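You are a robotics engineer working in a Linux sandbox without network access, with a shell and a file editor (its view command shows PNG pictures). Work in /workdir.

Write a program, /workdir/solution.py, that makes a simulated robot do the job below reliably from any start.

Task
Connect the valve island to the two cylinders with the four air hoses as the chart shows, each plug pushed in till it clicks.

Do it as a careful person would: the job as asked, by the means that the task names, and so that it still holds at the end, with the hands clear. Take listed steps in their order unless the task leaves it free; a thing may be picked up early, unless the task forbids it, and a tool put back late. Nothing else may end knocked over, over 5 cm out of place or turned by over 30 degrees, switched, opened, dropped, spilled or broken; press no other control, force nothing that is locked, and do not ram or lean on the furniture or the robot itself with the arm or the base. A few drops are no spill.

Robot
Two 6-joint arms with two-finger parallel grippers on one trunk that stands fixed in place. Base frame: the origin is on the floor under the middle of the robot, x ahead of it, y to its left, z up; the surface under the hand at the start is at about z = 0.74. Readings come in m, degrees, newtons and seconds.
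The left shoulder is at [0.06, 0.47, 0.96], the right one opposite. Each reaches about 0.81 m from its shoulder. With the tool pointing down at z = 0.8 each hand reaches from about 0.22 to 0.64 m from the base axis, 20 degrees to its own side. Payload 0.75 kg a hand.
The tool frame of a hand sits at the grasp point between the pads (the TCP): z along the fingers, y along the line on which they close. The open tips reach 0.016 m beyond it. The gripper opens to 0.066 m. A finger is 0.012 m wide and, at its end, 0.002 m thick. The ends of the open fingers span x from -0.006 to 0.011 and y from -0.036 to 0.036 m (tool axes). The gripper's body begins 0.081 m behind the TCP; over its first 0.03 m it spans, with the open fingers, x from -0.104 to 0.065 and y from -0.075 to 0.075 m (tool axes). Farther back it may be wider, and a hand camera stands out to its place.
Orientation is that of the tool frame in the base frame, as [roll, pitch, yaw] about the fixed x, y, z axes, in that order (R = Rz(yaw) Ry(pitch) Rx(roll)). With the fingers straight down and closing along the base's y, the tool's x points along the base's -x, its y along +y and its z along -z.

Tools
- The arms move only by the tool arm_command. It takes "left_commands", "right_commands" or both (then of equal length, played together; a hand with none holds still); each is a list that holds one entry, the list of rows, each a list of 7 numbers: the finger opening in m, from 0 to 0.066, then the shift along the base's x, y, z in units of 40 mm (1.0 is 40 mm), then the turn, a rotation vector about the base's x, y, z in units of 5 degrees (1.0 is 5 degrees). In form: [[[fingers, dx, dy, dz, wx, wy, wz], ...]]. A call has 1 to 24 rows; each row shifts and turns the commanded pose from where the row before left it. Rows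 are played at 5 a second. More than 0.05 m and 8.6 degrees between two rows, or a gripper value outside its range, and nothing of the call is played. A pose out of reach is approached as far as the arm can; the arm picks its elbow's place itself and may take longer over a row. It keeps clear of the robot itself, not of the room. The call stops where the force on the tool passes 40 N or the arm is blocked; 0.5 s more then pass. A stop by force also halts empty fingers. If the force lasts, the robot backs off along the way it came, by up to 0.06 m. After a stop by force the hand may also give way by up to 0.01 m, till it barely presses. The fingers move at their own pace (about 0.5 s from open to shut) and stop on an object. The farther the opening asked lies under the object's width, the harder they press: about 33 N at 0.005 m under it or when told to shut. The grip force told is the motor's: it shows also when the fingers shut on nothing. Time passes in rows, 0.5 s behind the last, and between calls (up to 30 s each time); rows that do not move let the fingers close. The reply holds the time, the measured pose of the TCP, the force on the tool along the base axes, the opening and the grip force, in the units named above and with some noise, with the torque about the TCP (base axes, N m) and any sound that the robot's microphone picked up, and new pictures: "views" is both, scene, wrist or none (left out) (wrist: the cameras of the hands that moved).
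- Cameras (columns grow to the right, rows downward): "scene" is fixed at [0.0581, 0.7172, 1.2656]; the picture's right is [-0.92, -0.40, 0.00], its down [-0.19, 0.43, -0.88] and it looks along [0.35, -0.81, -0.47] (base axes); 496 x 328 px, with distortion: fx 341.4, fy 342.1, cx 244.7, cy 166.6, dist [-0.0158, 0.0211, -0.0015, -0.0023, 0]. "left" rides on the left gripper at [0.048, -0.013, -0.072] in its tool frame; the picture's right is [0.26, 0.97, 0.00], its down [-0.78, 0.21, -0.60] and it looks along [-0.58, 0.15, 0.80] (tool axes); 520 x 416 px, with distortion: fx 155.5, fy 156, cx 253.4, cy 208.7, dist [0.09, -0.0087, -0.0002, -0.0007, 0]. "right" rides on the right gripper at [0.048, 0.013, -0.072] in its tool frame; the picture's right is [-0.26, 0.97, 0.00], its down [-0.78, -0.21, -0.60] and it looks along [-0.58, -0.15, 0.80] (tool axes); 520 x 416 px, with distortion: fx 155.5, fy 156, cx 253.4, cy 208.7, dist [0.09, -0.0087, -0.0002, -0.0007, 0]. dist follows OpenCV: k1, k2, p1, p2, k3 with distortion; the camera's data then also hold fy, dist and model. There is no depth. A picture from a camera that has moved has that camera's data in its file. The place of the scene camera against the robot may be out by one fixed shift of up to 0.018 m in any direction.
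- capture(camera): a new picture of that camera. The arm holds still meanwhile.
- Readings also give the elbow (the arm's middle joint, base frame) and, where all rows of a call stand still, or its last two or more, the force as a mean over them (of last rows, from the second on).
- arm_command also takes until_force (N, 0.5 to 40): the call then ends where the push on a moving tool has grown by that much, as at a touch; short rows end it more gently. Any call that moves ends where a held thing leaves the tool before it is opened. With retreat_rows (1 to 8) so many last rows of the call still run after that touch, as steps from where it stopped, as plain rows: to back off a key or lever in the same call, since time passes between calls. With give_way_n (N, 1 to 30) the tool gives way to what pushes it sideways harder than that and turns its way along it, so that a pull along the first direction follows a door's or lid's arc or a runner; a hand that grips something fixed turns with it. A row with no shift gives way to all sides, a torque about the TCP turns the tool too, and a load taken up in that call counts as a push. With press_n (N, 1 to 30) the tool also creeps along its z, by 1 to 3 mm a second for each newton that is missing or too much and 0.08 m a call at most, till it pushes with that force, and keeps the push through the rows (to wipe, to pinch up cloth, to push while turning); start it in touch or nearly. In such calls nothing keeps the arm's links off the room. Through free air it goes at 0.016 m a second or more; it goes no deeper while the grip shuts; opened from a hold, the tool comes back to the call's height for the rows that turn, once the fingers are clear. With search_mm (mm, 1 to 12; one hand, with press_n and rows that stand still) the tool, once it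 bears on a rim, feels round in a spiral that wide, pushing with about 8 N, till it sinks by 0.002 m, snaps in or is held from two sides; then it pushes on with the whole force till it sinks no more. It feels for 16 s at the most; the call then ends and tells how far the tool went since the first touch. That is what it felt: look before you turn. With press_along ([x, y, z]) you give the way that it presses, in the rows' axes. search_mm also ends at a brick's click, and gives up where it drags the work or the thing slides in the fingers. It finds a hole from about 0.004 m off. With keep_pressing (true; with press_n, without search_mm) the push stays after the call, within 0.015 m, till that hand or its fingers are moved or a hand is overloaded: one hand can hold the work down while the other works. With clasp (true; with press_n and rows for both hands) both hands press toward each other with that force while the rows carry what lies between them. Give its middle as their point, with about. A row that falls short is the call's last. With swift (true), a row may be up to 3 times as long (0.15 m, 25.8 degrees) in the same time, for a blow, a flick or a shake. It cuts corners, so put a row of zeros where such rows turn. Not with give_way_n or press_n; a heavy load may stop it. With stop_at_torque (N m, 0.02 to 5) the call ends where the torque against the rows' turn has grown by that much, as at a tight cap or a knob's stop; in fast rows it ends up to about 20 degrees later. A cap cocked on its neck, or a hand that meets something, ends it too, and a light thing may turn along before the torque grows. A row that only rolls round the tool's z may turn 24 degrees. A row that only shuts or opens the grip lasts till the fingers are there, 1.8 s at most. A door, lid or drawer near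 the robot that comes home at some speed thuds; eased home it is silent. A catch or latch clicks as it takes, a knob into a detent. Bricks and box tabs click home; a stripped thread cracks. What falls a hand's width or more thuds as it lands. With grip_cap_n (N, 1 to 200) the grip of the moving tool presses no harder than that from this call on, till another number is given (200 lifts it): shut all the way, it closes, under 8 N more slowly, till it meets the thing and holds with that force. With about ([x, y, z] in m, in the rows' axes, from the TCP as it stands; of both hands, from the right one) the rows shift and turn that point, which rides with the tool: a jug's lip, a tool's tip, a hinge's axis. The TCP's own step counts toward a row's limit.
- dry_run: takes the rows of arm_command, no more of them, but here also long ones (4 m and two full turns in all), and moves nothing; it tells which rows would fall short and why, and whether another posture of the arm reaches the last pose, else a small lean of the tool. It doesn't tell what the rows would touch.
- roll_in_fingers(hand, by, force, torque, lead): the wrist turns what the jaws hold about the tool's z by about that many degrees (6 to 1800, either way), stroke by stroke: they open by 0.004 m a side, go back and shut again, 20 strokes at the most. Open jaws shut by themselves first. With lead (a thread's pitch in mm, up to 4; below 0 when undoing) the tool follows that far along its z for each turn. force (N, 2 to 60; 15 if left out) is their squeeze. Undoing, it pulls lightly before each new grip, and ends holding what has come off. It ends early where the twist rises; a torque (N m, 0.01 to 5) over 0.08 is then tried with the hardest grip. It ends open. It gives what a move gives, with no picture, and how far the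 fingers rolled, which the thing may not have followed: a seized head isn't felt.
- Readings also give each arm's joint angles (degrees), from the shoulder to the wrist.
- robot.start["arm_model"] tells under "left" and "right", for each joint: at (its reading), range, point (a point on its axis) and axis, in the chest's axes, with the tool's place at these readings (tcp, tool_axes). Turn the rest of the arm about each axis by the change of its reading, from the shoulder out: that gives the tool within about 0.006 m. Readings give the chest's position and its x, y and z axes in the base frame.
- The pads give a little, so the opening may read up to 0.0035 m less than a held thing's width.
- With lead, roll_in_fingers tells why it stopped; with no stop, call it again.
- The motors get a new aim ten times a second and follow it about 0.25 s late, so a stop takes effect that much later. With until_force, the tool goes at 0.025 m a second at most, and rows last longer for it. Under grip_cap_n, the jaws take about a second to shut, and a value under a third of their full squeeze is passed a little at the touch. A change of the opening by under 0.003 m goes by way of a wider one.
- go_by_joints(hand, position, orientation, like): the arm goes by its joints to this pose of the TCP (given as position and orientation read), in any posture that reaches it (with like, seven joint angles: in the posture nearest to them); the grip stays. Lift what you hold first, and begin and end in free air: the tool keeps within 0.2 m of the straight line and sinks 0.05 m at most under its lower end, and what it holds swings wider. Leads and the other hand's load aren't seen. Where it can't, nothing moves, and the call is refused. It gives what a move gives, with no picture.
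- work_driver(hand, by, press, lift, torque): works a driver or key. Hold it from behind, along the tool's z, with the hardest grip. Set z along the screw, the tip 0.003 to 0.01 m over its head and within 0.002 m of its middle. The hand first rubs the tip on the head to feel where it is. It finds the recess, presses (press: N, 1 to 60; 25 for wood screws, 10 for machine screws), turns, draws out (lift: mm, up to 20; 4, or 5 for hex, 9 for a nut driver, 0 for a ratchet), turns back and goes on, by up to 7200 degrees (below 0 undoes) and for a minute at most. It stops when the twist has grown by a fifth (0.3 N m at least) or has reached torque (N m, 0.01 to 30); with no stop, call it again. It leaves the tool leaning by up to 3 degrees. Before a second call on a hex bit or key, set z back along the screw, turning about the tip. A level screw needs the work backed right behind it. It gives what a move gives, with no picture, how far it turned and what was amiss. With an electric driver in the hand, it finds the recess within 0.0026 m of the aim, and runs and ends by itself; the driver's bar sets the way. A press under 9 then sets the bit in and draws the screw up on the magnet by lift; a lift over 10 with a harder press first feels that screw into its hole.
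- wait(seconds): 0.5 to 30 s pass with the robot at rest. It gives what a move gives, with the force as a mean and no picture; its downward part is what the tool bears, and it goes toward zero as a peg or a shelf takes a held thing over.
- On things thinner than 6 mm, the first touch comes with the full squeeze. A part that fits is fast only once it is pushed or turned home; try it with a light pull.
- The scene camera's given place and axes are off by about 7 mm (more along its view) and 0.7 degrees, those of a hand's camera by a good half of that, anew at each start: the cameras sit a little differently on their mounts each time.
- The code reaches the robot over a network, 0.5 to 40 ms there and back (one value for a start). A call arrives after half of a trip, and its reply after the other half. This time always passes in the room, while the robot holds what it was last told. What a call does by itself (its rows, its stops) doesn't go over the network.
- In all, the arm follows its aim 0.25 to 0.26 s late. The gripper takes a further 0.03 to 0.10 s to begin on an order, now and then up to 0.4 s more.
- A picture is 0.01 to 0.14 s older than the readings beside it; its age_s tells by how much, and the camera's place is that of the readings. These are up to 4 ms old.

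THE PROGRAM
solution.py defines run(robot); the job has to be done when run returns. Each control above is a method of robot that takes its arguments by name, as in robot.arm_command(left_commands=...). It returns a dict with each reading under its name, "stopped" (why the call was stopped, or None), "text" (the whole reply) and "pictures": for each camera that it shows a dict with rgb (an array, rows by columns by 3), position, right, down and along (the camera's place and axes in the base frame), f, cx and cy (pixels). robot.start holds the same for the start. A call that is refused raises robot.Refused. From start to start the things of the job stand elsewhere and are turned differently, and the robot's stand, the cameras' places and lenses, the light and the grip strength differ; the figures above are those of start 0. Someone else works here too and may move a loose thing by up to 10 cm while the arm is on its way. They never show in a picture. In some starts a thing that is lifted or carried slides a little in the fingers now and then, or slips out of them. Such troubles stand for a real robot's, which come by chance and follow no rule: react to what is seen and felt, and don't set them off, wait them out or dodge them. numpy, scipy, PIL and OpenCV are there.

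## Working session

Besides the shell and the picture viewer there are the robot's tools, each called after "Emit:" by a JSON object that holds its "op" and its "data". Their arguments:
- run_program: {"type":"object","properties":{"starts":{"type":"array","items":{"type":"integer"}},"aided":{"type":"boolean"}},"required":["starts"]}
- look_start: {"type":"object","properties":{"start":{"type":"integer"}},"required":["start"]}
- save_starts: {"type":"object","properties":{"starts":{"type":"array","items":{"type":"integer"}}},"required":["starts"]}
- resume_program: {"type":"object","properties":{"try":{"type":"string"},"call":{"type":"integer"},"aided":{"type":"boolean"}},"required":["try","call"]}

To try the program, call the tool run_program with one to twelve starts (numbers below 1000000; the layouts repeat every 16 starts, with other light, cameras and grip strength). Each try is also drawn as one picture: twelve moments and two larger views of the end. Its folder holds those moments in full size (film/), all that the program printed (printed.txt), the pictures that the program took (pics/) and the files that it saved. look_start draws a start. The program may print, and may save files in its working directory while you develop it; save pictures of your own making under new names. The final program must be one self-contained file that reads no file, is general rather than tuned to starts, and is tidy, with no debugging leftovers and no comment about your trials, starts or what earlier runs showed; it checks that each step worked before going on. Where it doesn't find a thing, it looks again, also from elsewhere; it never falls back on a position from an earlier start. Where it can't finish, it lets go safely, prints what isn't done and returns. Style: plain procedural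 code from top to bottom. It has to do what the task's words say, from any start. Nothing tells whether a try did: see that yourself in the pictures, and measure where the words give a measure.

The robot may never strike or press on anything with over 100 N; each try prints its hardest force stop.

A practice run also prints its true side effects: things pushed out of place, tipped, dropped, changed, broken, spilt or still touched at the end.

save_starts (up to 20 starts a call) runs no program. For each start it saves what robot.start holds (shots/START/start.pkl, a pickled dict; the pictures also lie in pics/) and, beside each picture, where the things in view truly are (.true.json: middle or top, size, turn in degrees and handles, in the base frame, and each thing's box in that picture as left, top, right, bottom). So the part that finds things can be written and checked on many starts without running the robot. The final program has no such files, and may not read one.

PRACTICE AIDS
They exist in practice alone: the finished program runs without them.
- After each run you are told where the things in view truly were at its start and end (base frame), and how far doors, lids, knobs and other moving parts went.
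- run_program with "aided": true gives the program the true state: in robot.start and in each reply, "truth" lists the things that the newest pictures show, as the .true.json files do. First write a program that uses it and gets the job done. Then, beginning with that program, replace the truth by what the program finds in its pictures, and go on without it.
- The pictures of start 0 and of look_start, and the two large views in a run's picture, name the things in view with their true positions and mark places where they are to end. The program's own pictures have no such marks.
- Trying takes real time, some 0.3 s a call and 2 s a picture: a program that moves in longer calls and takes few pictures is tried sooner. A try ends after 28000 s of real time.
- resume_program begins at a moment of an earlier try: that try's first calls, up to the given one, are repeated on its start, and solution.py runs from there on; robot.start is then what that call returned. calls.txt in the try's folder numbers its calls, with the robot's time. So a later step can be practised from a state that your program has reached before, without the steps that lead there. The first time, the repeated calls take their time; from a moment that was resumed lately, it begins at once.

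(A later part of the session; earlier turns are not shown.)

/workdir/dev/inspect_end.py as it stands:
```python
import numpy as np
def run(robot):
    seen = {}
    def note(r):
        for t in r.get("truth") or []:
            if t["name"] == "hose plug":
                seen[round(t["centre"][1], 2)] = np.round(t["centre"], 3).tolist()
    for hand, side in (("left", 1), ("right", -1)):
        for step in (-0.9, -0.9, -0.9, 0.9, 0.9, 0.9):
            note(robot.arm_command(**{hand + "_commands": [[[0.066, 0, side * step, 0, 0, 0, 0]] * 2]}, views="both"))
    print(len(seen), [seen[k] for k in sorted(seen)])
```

Emit:
{"op": "run_program", "data": {"starts": [1010,1011,1013,1015,2000,2006,2008,2010,2012,2013,2014,2015]}}

```text
start 1010: the program ran to its end; ended at 749 s after 500 calls; force stops 0; side effects: none; picture: runs/045_start1010/film.png
truly, at the start (base frame, m): blue hose middle [0.46, 0.085, 0.745]; hose plug middle [0.422, 0.371, 0.748], turned 18.0 degrees; hose plug middle [0.469, -0.205, 0.748], turned -179.0 degrees; yellow hose middle [0.444, 0.191, 0.744]; hose plug middle [0.476, 0.479, 0.748], turned -3.0 degrees; hose plug middle [0.41, -0.097, 0.748], turned 174.0 degrees; blue hose middle [0.362, 0.072, 0.744]; hose plug middle [0.36, 0.362, 0.748], turned 1.0 degrees; hose plug middle [0.365, -0.218, 0.748], turned -179.0 degrees; yellow hose middle [0.311, -0.021, 0.744]; hose plug middle [0.331, 0.268, 0.748], turned -4.0 degrees; hose plug middle [0.291, -0.31, 0.748], turned 176.0 degrees
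truly, at the end (base frame, m): blue hose middle [0.366, -0.01, 0.761]; hose plug middle [0.505, 0.116, 0.788], turned -90.0 degrees; hose plug middle [0.505, -0.13, 0.788], turned -89.0 degrees; yellow hose middle [0.393, 0.18, 0.766]; hose plug middle [0.505, 0.38, 0.788], turned -90.0 degrees; hose plug middle [0.505, -0.016, 0.788], turned -90.0 degrees; blue hose middle [0.361, 0.129, 0.763]; hose plug middle [0.505, 0.23, 0.788], turned -90.0 degrees; hose plug middle [0.505, 0.024, 0.788], turned -89.0 degrees; yellow hose middle [0.381, -0.103, 0.771]; hose plug middle [0.505, 0.076, 0.788], turned -90.0 degrees; hose plug middle [0.505, -0.28, 0.788], turned -90.0 degrees
Setback: the plug slipped out of the fingers
All eight plugs have clicked in.

start 1011: the program ran to its end; ended at 824 s after 538 calls; force stops 0; side effects: none; picture: runs/045_start1011/film.png
truly, at the start (base frame, m): blue hose middle [0.443, 0.142, 0.744]; hose plug middle [0.441, 0.432, 0.748], turned 1.0 degrees; hose plug middle [0.443, -0.149, 0.748], turned -180.0 degrees; yellow hose middle [0.431, 0.035, 0.744]; hose plug middle [0.433, 0.325, 0.748], turned 0.0 degrees; hose plug middle [0.432, -0.255, 0.748], turned -180.0 degrees; blue hose middle [0.36, 0.097, 0.744]; hose plug middle [0.348, 0.386, 0.748], turned 0.0 degrees; hose plug middle [0.375, -0.193, 0.748], turned -177.0 degrees; yellow hose middle [0.357, 0.153, 0.746]; hose plug middle [0.405, 0.439, 0.748], turned -10.0 degrees; hose plug middle [0.295, -0.13, 0.748], turned 163.0 degrees
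truly, at the end (base frame, m): blue hose middle [0.366, -0.008, 0.761]; hose plug middle [0.505, 0.116, 0.788], turned -90.0 degrees; hose plug middle [0.505, -0.13, 0.788], turned -89.0 degrees; yellow hose middle [0.393, 0.178, 0.766]; hose plug middle [0.505, 0.38, 0.788], turned -90.0 degrees; hose plug middle [0.505, -0.016, 0.788], turned -90.0 degrees; blue hose middle [0.361, 0.13, 0.762]; hose plug middle [0.505, 0.23, 0.788], turned -91.0 degrees; hose plug middle [0.505, 0.024, 0.788], turned -89.0 degrees; yellow hose middle [0.382, -0.102, 0.769]; hose plug middle [0.505, 0.076, 0.788], turned -90.0 degrees; hose plug middle [0.505, -0.28, 0.788], turned -89.0 degrees
Setback: the plug slipped out of the fingers
Setback: the plug slipped out of the fingers
Setback: the plug sat badly in the fingers
All eight plugs have clicked in.

start 1013: the program ran to its end; ended at 643 s after 412 calls; force stops 0; side effects: none; picture: runs/045_start1013/film.png
truly, at the start (base frame, m): blue hose middle [0.442, -0.027, 0.745]; hose plug middle [0.447, 0.262, 0.748], turned -6.0 degrees; hose plug middle [0.451, -0.316, 0.748], turned 180.0 degrees; yellow hose middle [0.458, 0.052, 0.744]; hose plug middle [0.472, 0.336, 0.748], turned 9.0 degrees; hose plug middle [0.371, -0.221, 0.748], turned 156.0 degrees; blue hose middle [0.351, 0.04, 0.744]; hose plug middle [0.352, 0.33, 0.748], turned 0.0 degrees; hose plug middle [0.349, -0.25, 0.748], turned 179.0 degrees; yellow hose middle [0.315, 0.118, 0.744]; hose plug middle [0.3, 0.407, 0.748], turned 3.0 degrees; hose plug middle [0.33, -0.172, 0.748], turned -177.0 degrees; air line chart middle [0.755, -0.04, 0.898], turned -86.0 degrees
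truly, at the end (base frame, m): blue hose middle [0.396, -0.014, 0.76]; hose plug middle [0.505, 0.116, 0.788], turned -91.0 degrees; hose plug middle [0.505, -0.13, 0.788], turned -90.0 degrees; yellow hose middle [0.4, 0.172, 0.765]; hose plug middle [0.505, 0.38, 0.788], turned -89.0 degrees; hose plug middle [0.505, -0.016, 0.788], turned -90.0 degrees; blue hose middle [0.362, 0.123, 0.761]; hose plug middle [0.505, 0.23, 0.788], turned -90.0 degrees; hose plug middle [0.505, 0.024, 0.788], turned -89.0 degrees; yellow hose middle [0.383, -0.102, 0.763]; hose plug middle [0.505, 0.076, 0.788], turned -90.0 degrees; hose plug middle [0.505, -0.28, 0.788], turned -90.0 degrees
All eight plugs have clicked in.

start 1015: the program ran to its end; ended at 868 s after 557 calls; force stops 1, the hardest at 40 N; side effects: none; picture: runs/045_start1015/film.png
truly, at the start (base frame, m): blue hose middle [0.451, 0.077, 0.744]; hose plug middle [0.44, 0.364, 0.748], turned -7.0 degrees; hose plug middle [0.476, -0.21, 0.748], turned 179.0 degrees; yellow hose middle [0.435, -0.002, 0.746]; hose plug middle [0.486, 0.283, 0.748], turned -9.0 degrees; hose plug middle [0.423, -0.291, 0.748], turned 179.0 degrees; blue hose middle [0.374, 0.104, 0.744]; hose plug middle [0.427, 0.389, 0.748], turned -13.0 degrees; hose plug middle [0.352, -0.184, 0.748], turned 180.0 degrees; yellow hose middle [0.316, 0.183, 0.744]; hose plug middle [0.342, 0.472, 0.748], turned -3.0 degrees; hose plug middle [0.289, -0.106, 0.748], turned 175.0 degrees
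truly, at the end (base frame, m): blue hose middle [0.364, 0.139, 0.761]; hose plug middle [0.505, 0.23, 0.788], turned -90.0 degrees; hose plug middle [0.505, 0.024, 0.788], turned -89.0 degrees; yellow hose middle [0.394, 0.18, 0.764]; hose plug middle [0.505, 0.38, 0.788], turned -90.0 degrees; hose plug middle [0.505, -0.016, 0.788], turned -90.0 degrees; blue hose middle [0.37, -0.021, 0.759]; hose plug middle [0.505, 0.116, 0.788], turned -90.0 degrees; hose plug middle [0.505, -0.13, 0.787], turned -88.0 degrees; yellow hose middle [0.381, -0.104, 0.767]; hose plug middle [0.505, 0.076, 0.788], turned -90.0 degrees; hose plug middle [0.505, -0.28, 0.788], turned -90.0 degrees
Setback: the plug sat badly in the fingers
Setback: the plug sat badly in the fingers
All eight plugs have clicked in.

start 2000: the program ran to its end; ended at 738 s after 519 calls; force stops 0; side effects: none; picture: runs/045_start2000/film.png
truly, at the start (base frame, m): blue hose middle [0.418, -0.058, 0.744]; hose plug middle [0.418, 0.232, 0.748], turned 0.0 degrees; hose plug middle [0.417, -0.348, 0.748], turned 180.0 degrees; yellow hose middle [0.346, 0.045, 0.748]; hose plug middle [0.324, 0.318, 0.748], turned 20.0 degrees; hose plug middle [0.222, -0.194, 0.748], turned 133.0 degrees; blue hose middle [0.355, -0.09, 0.746]; hose plug middle [0.286, 0.19, 0.748], turned 21.0 degrees; hose plug middle [0.37, -0.377, 0.748], turned 171.0 degrees; yellow hose middle [0.301, -0.003, 0.744]; hose plug middle [0.384, 0.274, 0.748], turned -14.0 degrees; hose plug middle [0.26, -0.285, 0.748], turned -176.0 degrees
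truly, at the end (base frame, m): blue hose middle [0.315, -0.053, 0.761]; hose plug middle [0.455, 0.066, 0.788], turned -90.0 degrees; hose plug middle [0.455, -0.18, 0.788], turned -90.0 degrees; yellow hose middle [0.344, 0.131, 0.772]; hose plug middle [0.455, 0.33, 0.788], turned -90.0 degrees; hose plug middle [0.455, -0.066, 0.788], turned -92.0 degrees; blue hose middle [0.312, 0.077, 0.765]; hose plug middle [0.455, 0.18, 0.788], turned -91.0 degrees; hose plug middle [0.455, -0.026, 0.788], turned -91.0 degrees; yellow hose middle [0.331, -0.152, 0.767]; hose plug middle [0.455, 0.026, 0.788], turned -90.0 degrees; hose plug middle [0.455, -0.33, 0.788], turned -90.0 degrees
All eight plugs have clicked in.

start 2006: the program ran to its end; ended at 769 s after 513 calls; force stops 0; side effects: none; picture: runs/045_start2006/film.png
truly, at the start (base frame, m): blue hose middle [0.429, -0.027, 0.744]; hose plug middle [0.428, 0.263, 0.748], turned 0.0 degrees; hose plug middle [0.431, -0.317, 0.748], turned -180.0 degrees; yellow hose middle [0.354, 0.076, 0.744]; hose plug middle [0.367, 0.365, 0.748], turned -2.0 degrees; hose plug middle [0.342, -0.214, 0.748], turned 177.0 degrees; blue hose middle [0.321, -0.08, 0.744]; hose plug middle [0.314, 0.21, 0.748], turned 1.0 degrees; hose plug middle [0.328, -0.37, 0.748], turned -179.0 degrees; yellow hose middle [0.24, 0.099, 0.744]; hose plug middle [0.244, 0.389, 0.748], turned -1.0 degrees; hose plug middle [0.237, -0.191, 0.748], turned 179.0 degrees; air line chart middle [0.726, 0.107, 0.898], turned -91.0 degrees
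truly, at the end (base frame, m): blue hose middle [0.316, -0.059, 0.761]; hose plug middle [0.455, 0.066, 0.788], turned -90.0 degrees; hose plug middle [0.455, -0.18, 0.788], turned -90.0 degrees; yellow hose middle [0.343, 0.129, 0.767]; hose plug middle [0.455, 0.33, 0.788], turned -90.0 degrees; hose plug middle [0.455, -0.066, 0.788], turned -91.0 degrees; blue hose middle [0.312, 0.079, 0.763]; hose plug middle [0.455, 0.18, 0.788], turned -90.0 degrees; hose plug middle [0.455, -0.026, 0.788], turned -90.0 degrees; yellow hose middle [0.33, -0.15, 0.77]; hose plug middle [0.455, 0.026, 0.788], turned -90.0 degrees; hose plug middle [0.455, -0.33, 0.788], turned -92.0 degrees
Setback: the plug slipped out of the fingers
Setback: the plug sat badly in the fingers
All eight plugs have clicked in.

start 2008: the program ran to its end; ended at 810 s after 551 calls; force stops 0; side effects: none; picture: runs/045_start2008/film.png
truly, at the start (base frame, m): blue hose middle [0.412, 0.061, 0.746]; hose plug middle [0.377, 0.348, 0.748], turned 10.0 degrees; hose plug middle [0.424, -0.228, 0.748], turned 179.0 degrees; yellow hose middle [0.382, 0.084, 0.745]; hose plug middle [0.412, 0.372, 0.748], turned 0.0 degrees; hose plug middle [0.309, -0.196, 0.748], turned 163.0 degrees; blue hose middle [0.348, 0.124, 0.746]; hose plug middle [0.317, 0.412, 0.748], turned 6.0 degrees; hose plug middle [0.384, -0.164, 0.748], turned -171.0 degrees; yellow hose middle [0.248, 0.021, 0.744]; hose plug middle [0.231, 0.311, 0.748], turned 3.0 degrees; hose plug middle [0.265, -0.268, 0.748], turned -177.0 degrees
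truly, at the end (base frame, m): blue hose middle [0.344, 0.033, 0.761]; hose plug middle [0.455, 0.116, 0.788], turned -91.0 degrees; hose plug middle [0.455, -0.13, 0.788], turned -89.0 degrees; yellow hose middle [0.343, 0.173, 0.764]; hose plug middle [0.455, 0.38, 0.788], turned -89.0 degrees; hose plug middle [0.454, -0.016, 0.788], turned -90.0 degrees; blue hose middle [0.311, 0.129, 0.761]; hose plug middle [0.455, 0.23, 0.788], turned 135.0 degrees; hose plug middle [0.455, 0.024, 0.788], turned -87.0 degrees; yellow hose middle [0.332, -0.1, 0.764]; hose plug middle [0.455, 0.076, 0.788], turned -91.0 degrees; hose plug middle [0.455, -0.28, 0.788], turned -91.0 degrees
Setback: the fingers missed the plug
Setback: the plug sat badly in the fingers
All eight plugs have clicked in.

start 2010: the program ran to its end; ended at 911 s after 599 calls; force stops 1, the hardest at 40 N; side effects: none; picture: runs/045_start2010/film.png
truly, at the start (base frame, m): blue hose middle [0.447, -0.05, 0.744]; hose plug middle [0.444, 0.24, 0.748], turned 0.0 degrees; hose plug middle [0.449, -0.34, 0.748], turned -180.0 degrees; yellow hose middle [0.482, 0.174, 0.744]; hose plug middle [0.479, 0.464, 0.748], turned 1.0 degrees; hose plug middle [0.486, -0.116, 0.748], turned -179.0 degrees; blue hose middle [0.35, 0.02, 0.745]; hose plug middle [0.263, 0.288, 0.748], turned 33.0 degrees; hose plug middle [0.371, -0.267, 0.748], turned -178.0 degrees; yellow hose middle [0.337, 0.092, 0.744]; hose plug middle [0.367, 0.381, 0.748], turned -6.0 degrees; hose plug middle [0.311, -0.197, 0.748], turned 175.0 degrees
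truly, at the end (base frame, m): blue hose middle [0.365, -0.001, 0.762]; hose plug middle [0.505, 0.116, 0.788], turned -90.0 degrees; hose plug middle [0.505, -0.13, 0.788], turned -90.0 degrees; yellow hose middle [0.397, 0.187, 0.761]; hose plug middle [0.505, 0.38, 0.788], turned -90.0 degrees; hose plug middle [0.505, -0.016, 0.788], turned -90.0 degrees; blue hose middle [0.362, 0.125, 0.765]; hose plug middle [0.505, 0.23, 0.788], turned -90.0 degrees; yellow hose middle [0.381, -0.102, 0.768]; hose plug middle [0.505, -0.28, 0.788], turned -90.0 degrees
Setback: the plug slipped out of the fingers
Setback: a plug was no longer where it had been seen
Setback: a plug was no longer where it had been seen
All eight plugs have clicked in.

start 2012: the program ran to its end; ended at 935 s after 621 calls; force stops 0; side effects: none; picture: runs/045_start2012/film.png
truly, at the start (base frame, m): blue hose middle [0.416, 0.0, 0.744]; hose plug middle [0.399, 0.29, 0.748], turned 3.0 degrees; hose plug middle [0.433, -0.289, 0.748], turned -177.0 degrees; yellow hose middle [0.341, -0.084, 0.745]; hose plug middle [0.28, 0.199, 0.748], turned 13.0 degrees; hose plug middle [0.399, -0.367, 0.748], turned -164.0 degrees; blue hose middle [0.348, 0.01, 0.745]; hose plug middle [0.305, 0.296, 0.748], turned 19.0 degrees; hose plug middle [0.372, -0.277, 0.755], turned 176.0 degrees; yellow hose middle [0.248, 0.02, 0.744]; hose plug middle [0.234, 0.31, 0.748], turned 3.0 degrees; hose plug middle [0.263, -0.27, 0.748], turned -177.0 degrees; air line chart middle [0.732, -0.046, 0.898], turned -100.0 degrees
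truly, at the end (base frame, m): blue hose middle [0.317, -0.063, 0.76]; hose plug middle [0.455, 0.066, 0.788], turned -90.0 degrees; hose plug middle [0.455, -0.18, 0.788], turned -89.0 degrees; yellow hose middle [0.342, 0.13, 0.767]; hose plug middle [0.455, 0.33, 0.788], turned -89.0 degrees; hose plug middle [0.455, -0.066, 0.788], turned -91.0 degrees; blue hose middle [0.338, 0.13, 0.765]; hose plug middle [0.455, 0.18, 0.788], turned -91.0 degrees; hose plug middle [0.455, -0.026, 0.788], turned -91.0 degrees; yellow hose middle [0.33, -0.15, 0.771]; hose plug middle [0.455, 0.026, 0.788], turned -90.0 degrees; hose plug middle [0.455, -0.33, 0.788], turned -104.0 degrees
Setback: a plug was no longer where it had been seen
Setback: the plug slipped out of the fingers
All eight plugs have clicked in.

start 2013: the program ran to its end; ended at 720 s after 475 calls; force stops 0; side effects: none; picture: runs/045_start2013/film.png
truly, at the start (base frame, m): blue hose middle [0.459, -0.063, 0.745]; hose plug middle [0.403, 0.219, 0.748], turned 24.0 degrees; hose plug middle [0.474, -0.352, 0.748], turned -177.0 degrees; yellow hose middle [0.439, 0.039, 0.744]; hose plug middle [0.459, 0.329, 0.748], turned -2.0 degrees; hose plug middle [0.427, -0.251, 0.748], turned 178.0 degrees; blue hose middle [0.38, -0.095, 0.744]; hose plug middle [0.329, 0.191, 0.748], turned 10.0 degrees; hose plug middle [0.43, -0.38, 0.748], turned -170.0 degrees; yellow hose middle [0.307, -0.015, 0.744]; hose plug middle [0.303, 0.275, 0.748], turned 1.0 degrees; hose plug middle [0.311, -0.305, 0.748], turned -179.0 degrees
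truly, at the end (base frame, m): blue hose middle [0.395, -0.072, 0.76]; hose plug middle [0.505, 0.016, 0.788], turned -91.0 degrees; hose plug middle [0.505, -0.231, 0.788], turned -89.0 degrees; yellow hose middle [0.394, 0.073, 0.764]; hose plug middle [0.505, 0.279, 0.788], turned -88.0 degrees; hose plug middle [0.505, -0.116, 0.788], turned -90.0 degrees; blue hose middle [0.362, 0.026, 0.762]; hose plug middle [0.505, 0.13, 0.788], turned -90.0 degrees; hose plug middle [0.505, -0.076, 0.788], turned -90.0 degrees; yellow hose middle [0.382, -0.203, 0.764]; hose plug middle [0.505, -0.024, 0.788], turned -90.0 degrees; hose plug middle [0.505, -0.38, 0.788], turned -90.0 degrees
All eight plugs have clicked in.

start 2014: the program ran to its end; ended at 697 s after 473 calls; force stops 0; side effects: none; picture: runs/045_start2014/film.png
truly, at the start (base frame, m): blue hose middle [0.397, -0.151, 0.747]; hose plug middle [0.434, 0.137, 0.748], turned -3.0 degrees; hose plug middle [0.373, -0.44, 0.748], turned 177.0 degrees; yellow hose middle [0.372, -0.03, 0.744]; hose plug middle [0.419, 0.256, 0.748], turned -5.0 degrees; hose plug middle [0.342, -0.317, 0.748], turned -178.0 degrees; blue hose middle [0.382, -0.167, 0.745]; hose plug middle [0.371, 0.121, 0.748], turned -6.0 degrees; hose plug middle [0.411, -0.456, 0.748], turned -179.0 degrees; yellow hose middle [0.27, -0.12, 0.744]; hose plug middle [0.263, 0.17, 0.748], turned 2.0 degrees; hose plug middle [0.278, -0.41, 0.748], turned -178.0 degrees; air line chart middle [0.72, -0.071, 0.898], turned -94.0 degrees
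truly, at the end (base frame, m): blue hose middle [0.319, -0.175, 0.761]; hose plug middle [0.455, -0.034, 0.788], turned -90.0 degrees; hose plug middle [0.455, -0.28, 0.788], turned -89.0 degrees; yellow hose middle [0.344, 0.022, 0.764]; hose plug middle [0.455, 0.23, 0.788], turned -89.0 degrees; hose plug middle [0.455, -0.166, 0.788], turned -90.0 degrees; blue hose middle [0.322, 0.014, 0.762]; hose plug middle [0.455, 0.08, 0.788], turned -90.0 degrees; hose plug middle [0.455, -0.126, 0.788], turned -90.0 degrees; yellow hose middle [0.33, -0.252, 0.769]; hose plug middle [0.455, -0.074, 0.788], turned -90.0 degrees; hose plug middle [0.455, -0.43, 0.788], turned -90.0 degrees
All eight plugs have clicked in.

start 2015: the program ran to its end; ended at 906 s after 627 calls; force stops 0; side effects: none; picture: runs/045_start2015/film.png
truly, at the start (base frame, m): blue hose middle [0.4, -0.089, 0.744]; hose plug middle [0.399, 0.201, 0.748], turned 0.0 degrees; hose plug middle [0.402, -0.38, 0.748], turned -180.0 degrees; yellow hose middle [0.368, 0.074, 0.744]; hose plug middle [0.399, 0.362, 0.748], turned -6.0 degrees; hose plug middle [0.337, -0.214, 0.748], turned 174.0 degrees; blue hose middle [0.281, -0.083, 0.744]; hose plug middle [0.282, 0.207, 0.748], turned 0.0 degrees; hose plug middle [0.282, -0.373, 0.748], turned -179.0 degrees; yellow hose middle [0.284, 0.105, 0.746]; hose plug middle [0.238, 0.383, 0.748], turned -1.0 degrees; hose plug middle [0.434, -0.127, 0.748], turned -132.0 degrees
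truly, at the end (base frame, m): blue hose middle [0.316, -0.069, 0.76]; hose plug middle [0.455, 0.066, 0.788], turned -90.0 degrees; hose plug middle [0.455, -0.18, 0.788], turned -89.0 degrees; yellow hose middle [0.335, -0.136, 0.77]; hose plug middle [0.455, 0.026, 0.788], turned -90.0 degrees; hose plug middle [0.455, -0.33, 0.788], turned -91.0 degrees; blue hose middle [0.313, 0.078, 0.762]; hose plug middle [0.455, 0.18, 0.788], turned -90.0 degrees; hose plug middle [0.455, -0.026, 0.788], turned -90.0 degrees; yellow hose middle [0.343, 0.129, 0.774]; hose plug middle [0.455, 0.33, 0.788], turned -90.0 degrees; hose plug middle [0.455, -0.066, 0.788], turned -90.0 degrees
Setback: the plug slipped out of the fingers
Setback: the plug sat badly in the fingers
All eight plugs have clicked in.
```

```bash
cd /workdir; cmp solution.py dev/final_040.py && cp dev/inspect_end.py solution.py; tail -1 runs/045_start2010/calls.txt; cat runs/040_*/printed.txt runs/045_*/printed.txt | sort | uniq -c; grep -l slipped runs/040_*/printed.txt runs/045_*/printed.txt | wc -l
```

```text
599 910.5 s arm_command
     24 All eight plugs have clicked in.
      3 Setback: a plug was no longer where it had been seen
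      1 Setback: the fingers missed the plug
     16 Setback: the plug sat badly in the fingers
     13 Setback: the plug slipped out of the fingers
9
```

Emit:
{"op": "resume_program", "data": {"try": "045_start2010", "call": 599, "aided": true}}

```text
start 2010: the program ran to its end; ended at 922 s after 12 calls; force stops 1, the hardest at 40 N; side effects: none; picture: runs/046_start2010/film.png
truly, at the start (base frame, m): blue hose middle [0.447, -0.05, 0.744]; hose plug middle [0.444, 0.24, 0.748], turned 0.0 degrees; hose plug middle [0.449, -0.34, 0.748], turned -180.0 degrees; yellow hose middle [0.482, 0.174, 0.744]; hose plug middle [0.479, 0.464, 0.748], turned 1.0 degrees; hose plug middle [0.486, -0.116, 0.748], turned -179.0 degrees; blue hose middle [0.35, 0.02, 0.745]; hose plug middle [0.263, 0.288, 0.748], turned 33.0 degrees; hose plug middle [0.371, -0.267, 0.748], turned -178.0 degrees; yellow hose middle [0.337, 0.092, 0.744]; hose plug middle [0.367, 0.381, 0.748], turned -6.0 degrees; hose plug middle [0.311, -0.197, 0.748], turned 175.0 degrees
truly, at the end (base frame, m): blue hose middle [0.365, -0.001, 0.762]; hose plug middle [0.505, 0.116, 0.788], turned -90.0 degrees; hose plug middle [0.505, -0.13, 0.788], turned -90.0 degrees; yellow hose middle [0.397, 0.187, 0.761]; hose plug middle [0.505, 0.38, 0.788], turned -90.0 degrees; hose plug middle [0.505, -0.016, 0.788], turned -90.0 degrees; blue hose middle [0.362, 0.125, 0.765]; yellow hose middle [0.381, -0.102, 0.768]; hose plug middle [0.505, -0.28, 0.788], turned -90.0 degrees
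8 [[0.505, -0.28, 0.788], [0.505, -0.13, 0.788], [0.505, -0.016, 0.788], [0.505, 0.024, 0.788], [0.505, 0.076, 0.788], [0.505, 0.116, 0.788], [0.505, 0.23, 0.788], [0.505, 0.38, 0.788]]
```

```bash
cd /workdir; cp dev/final_040.py solution.py; cmp solution.py runs/045_start2015/solution.py && echo "same file as in the last tries"; python -m py_compile solution.py; grep -c -E "DBG|open\(|pickle|truth|imwrite" solution.py; head -12 solution.py; tail -42 solution.py
```

```text
same file as in the last tries
0
"""Connects a valve island to two cylinders with four push-in air hoses.

Each hand works from its own camera: it finds the rig and the plugs, picks a plug off
the table, measures how the plug sits in the fingers, lines it up with its port and
pushes it in till it snaps.  Lengths are in metres, angles in radians unless named.
"""
import cv2
import numpy as np
from scipy.ndimage import map_coordinates
from scipy.spatial.transform import Rotation

MM = 0.001

def connect(cell, colour, port):
    """Finds the plug for a port, picks it up and plugs it in."""
    arm, other = (cell[hand] for hand in (HANDS if PORT_Y[port] > 0 else HANDS[::-1]))
    for each in (other, arm):
        if cell["setbacks"] % 2:
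            haul_in(each, colour)
            step_aside(each)
        if cell["setbacks"] % 3 < 2 and (cell["filled"] or each is other):
            bring_forward(each)
    if abs(PORT_Y[port]) < 0.1:
        end = draw_out(other, arm, colour)
    else:
        ends = survey(arm, lambda e: e["colour"] == colour, 1, [(-0.14, 0.38)])
        check(ends, "the " + colour + " plug for " + port + " was not found")
        end = ends[0]
    sight_port(arm, port)
    take(arm, end)
    plug_in(arm, port)
    step_aside(arm)


def run(robot):
    """Plugs in the valve ends and then the cylinder ends; after a setback it looks anew and goes on."""
    cell = new_cell(robot)
    steps = [(colour, valve) for colour, valve, _ in CHART]
    steps += sorted(((colour, port) for colour, _, port in CHART), key=lambda step: abs(PORT_Y[step[1]]))
    for _ in range(SETBACKS):
        try:
            if "table fit" not in cell["left"]:
                find_rig(cell)
            for colour, port in steps:
                if port not in cell["filled"]:
                    connect(cell, colour, port)
                    cell["setbacks"] = 0
            break
        except (RuntimeError, ValueError, robot.Refused) as trouble:
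            print("Setback:", trouble)
            cell["setbacks"] += 1
            stand_clear(cell)
    missing = [port for port in PORT_Y if port not in cell["filled"]]
    print("Not connected: " + ", ".join(missing) if missing else "All eight plugs have clicked in.")
```

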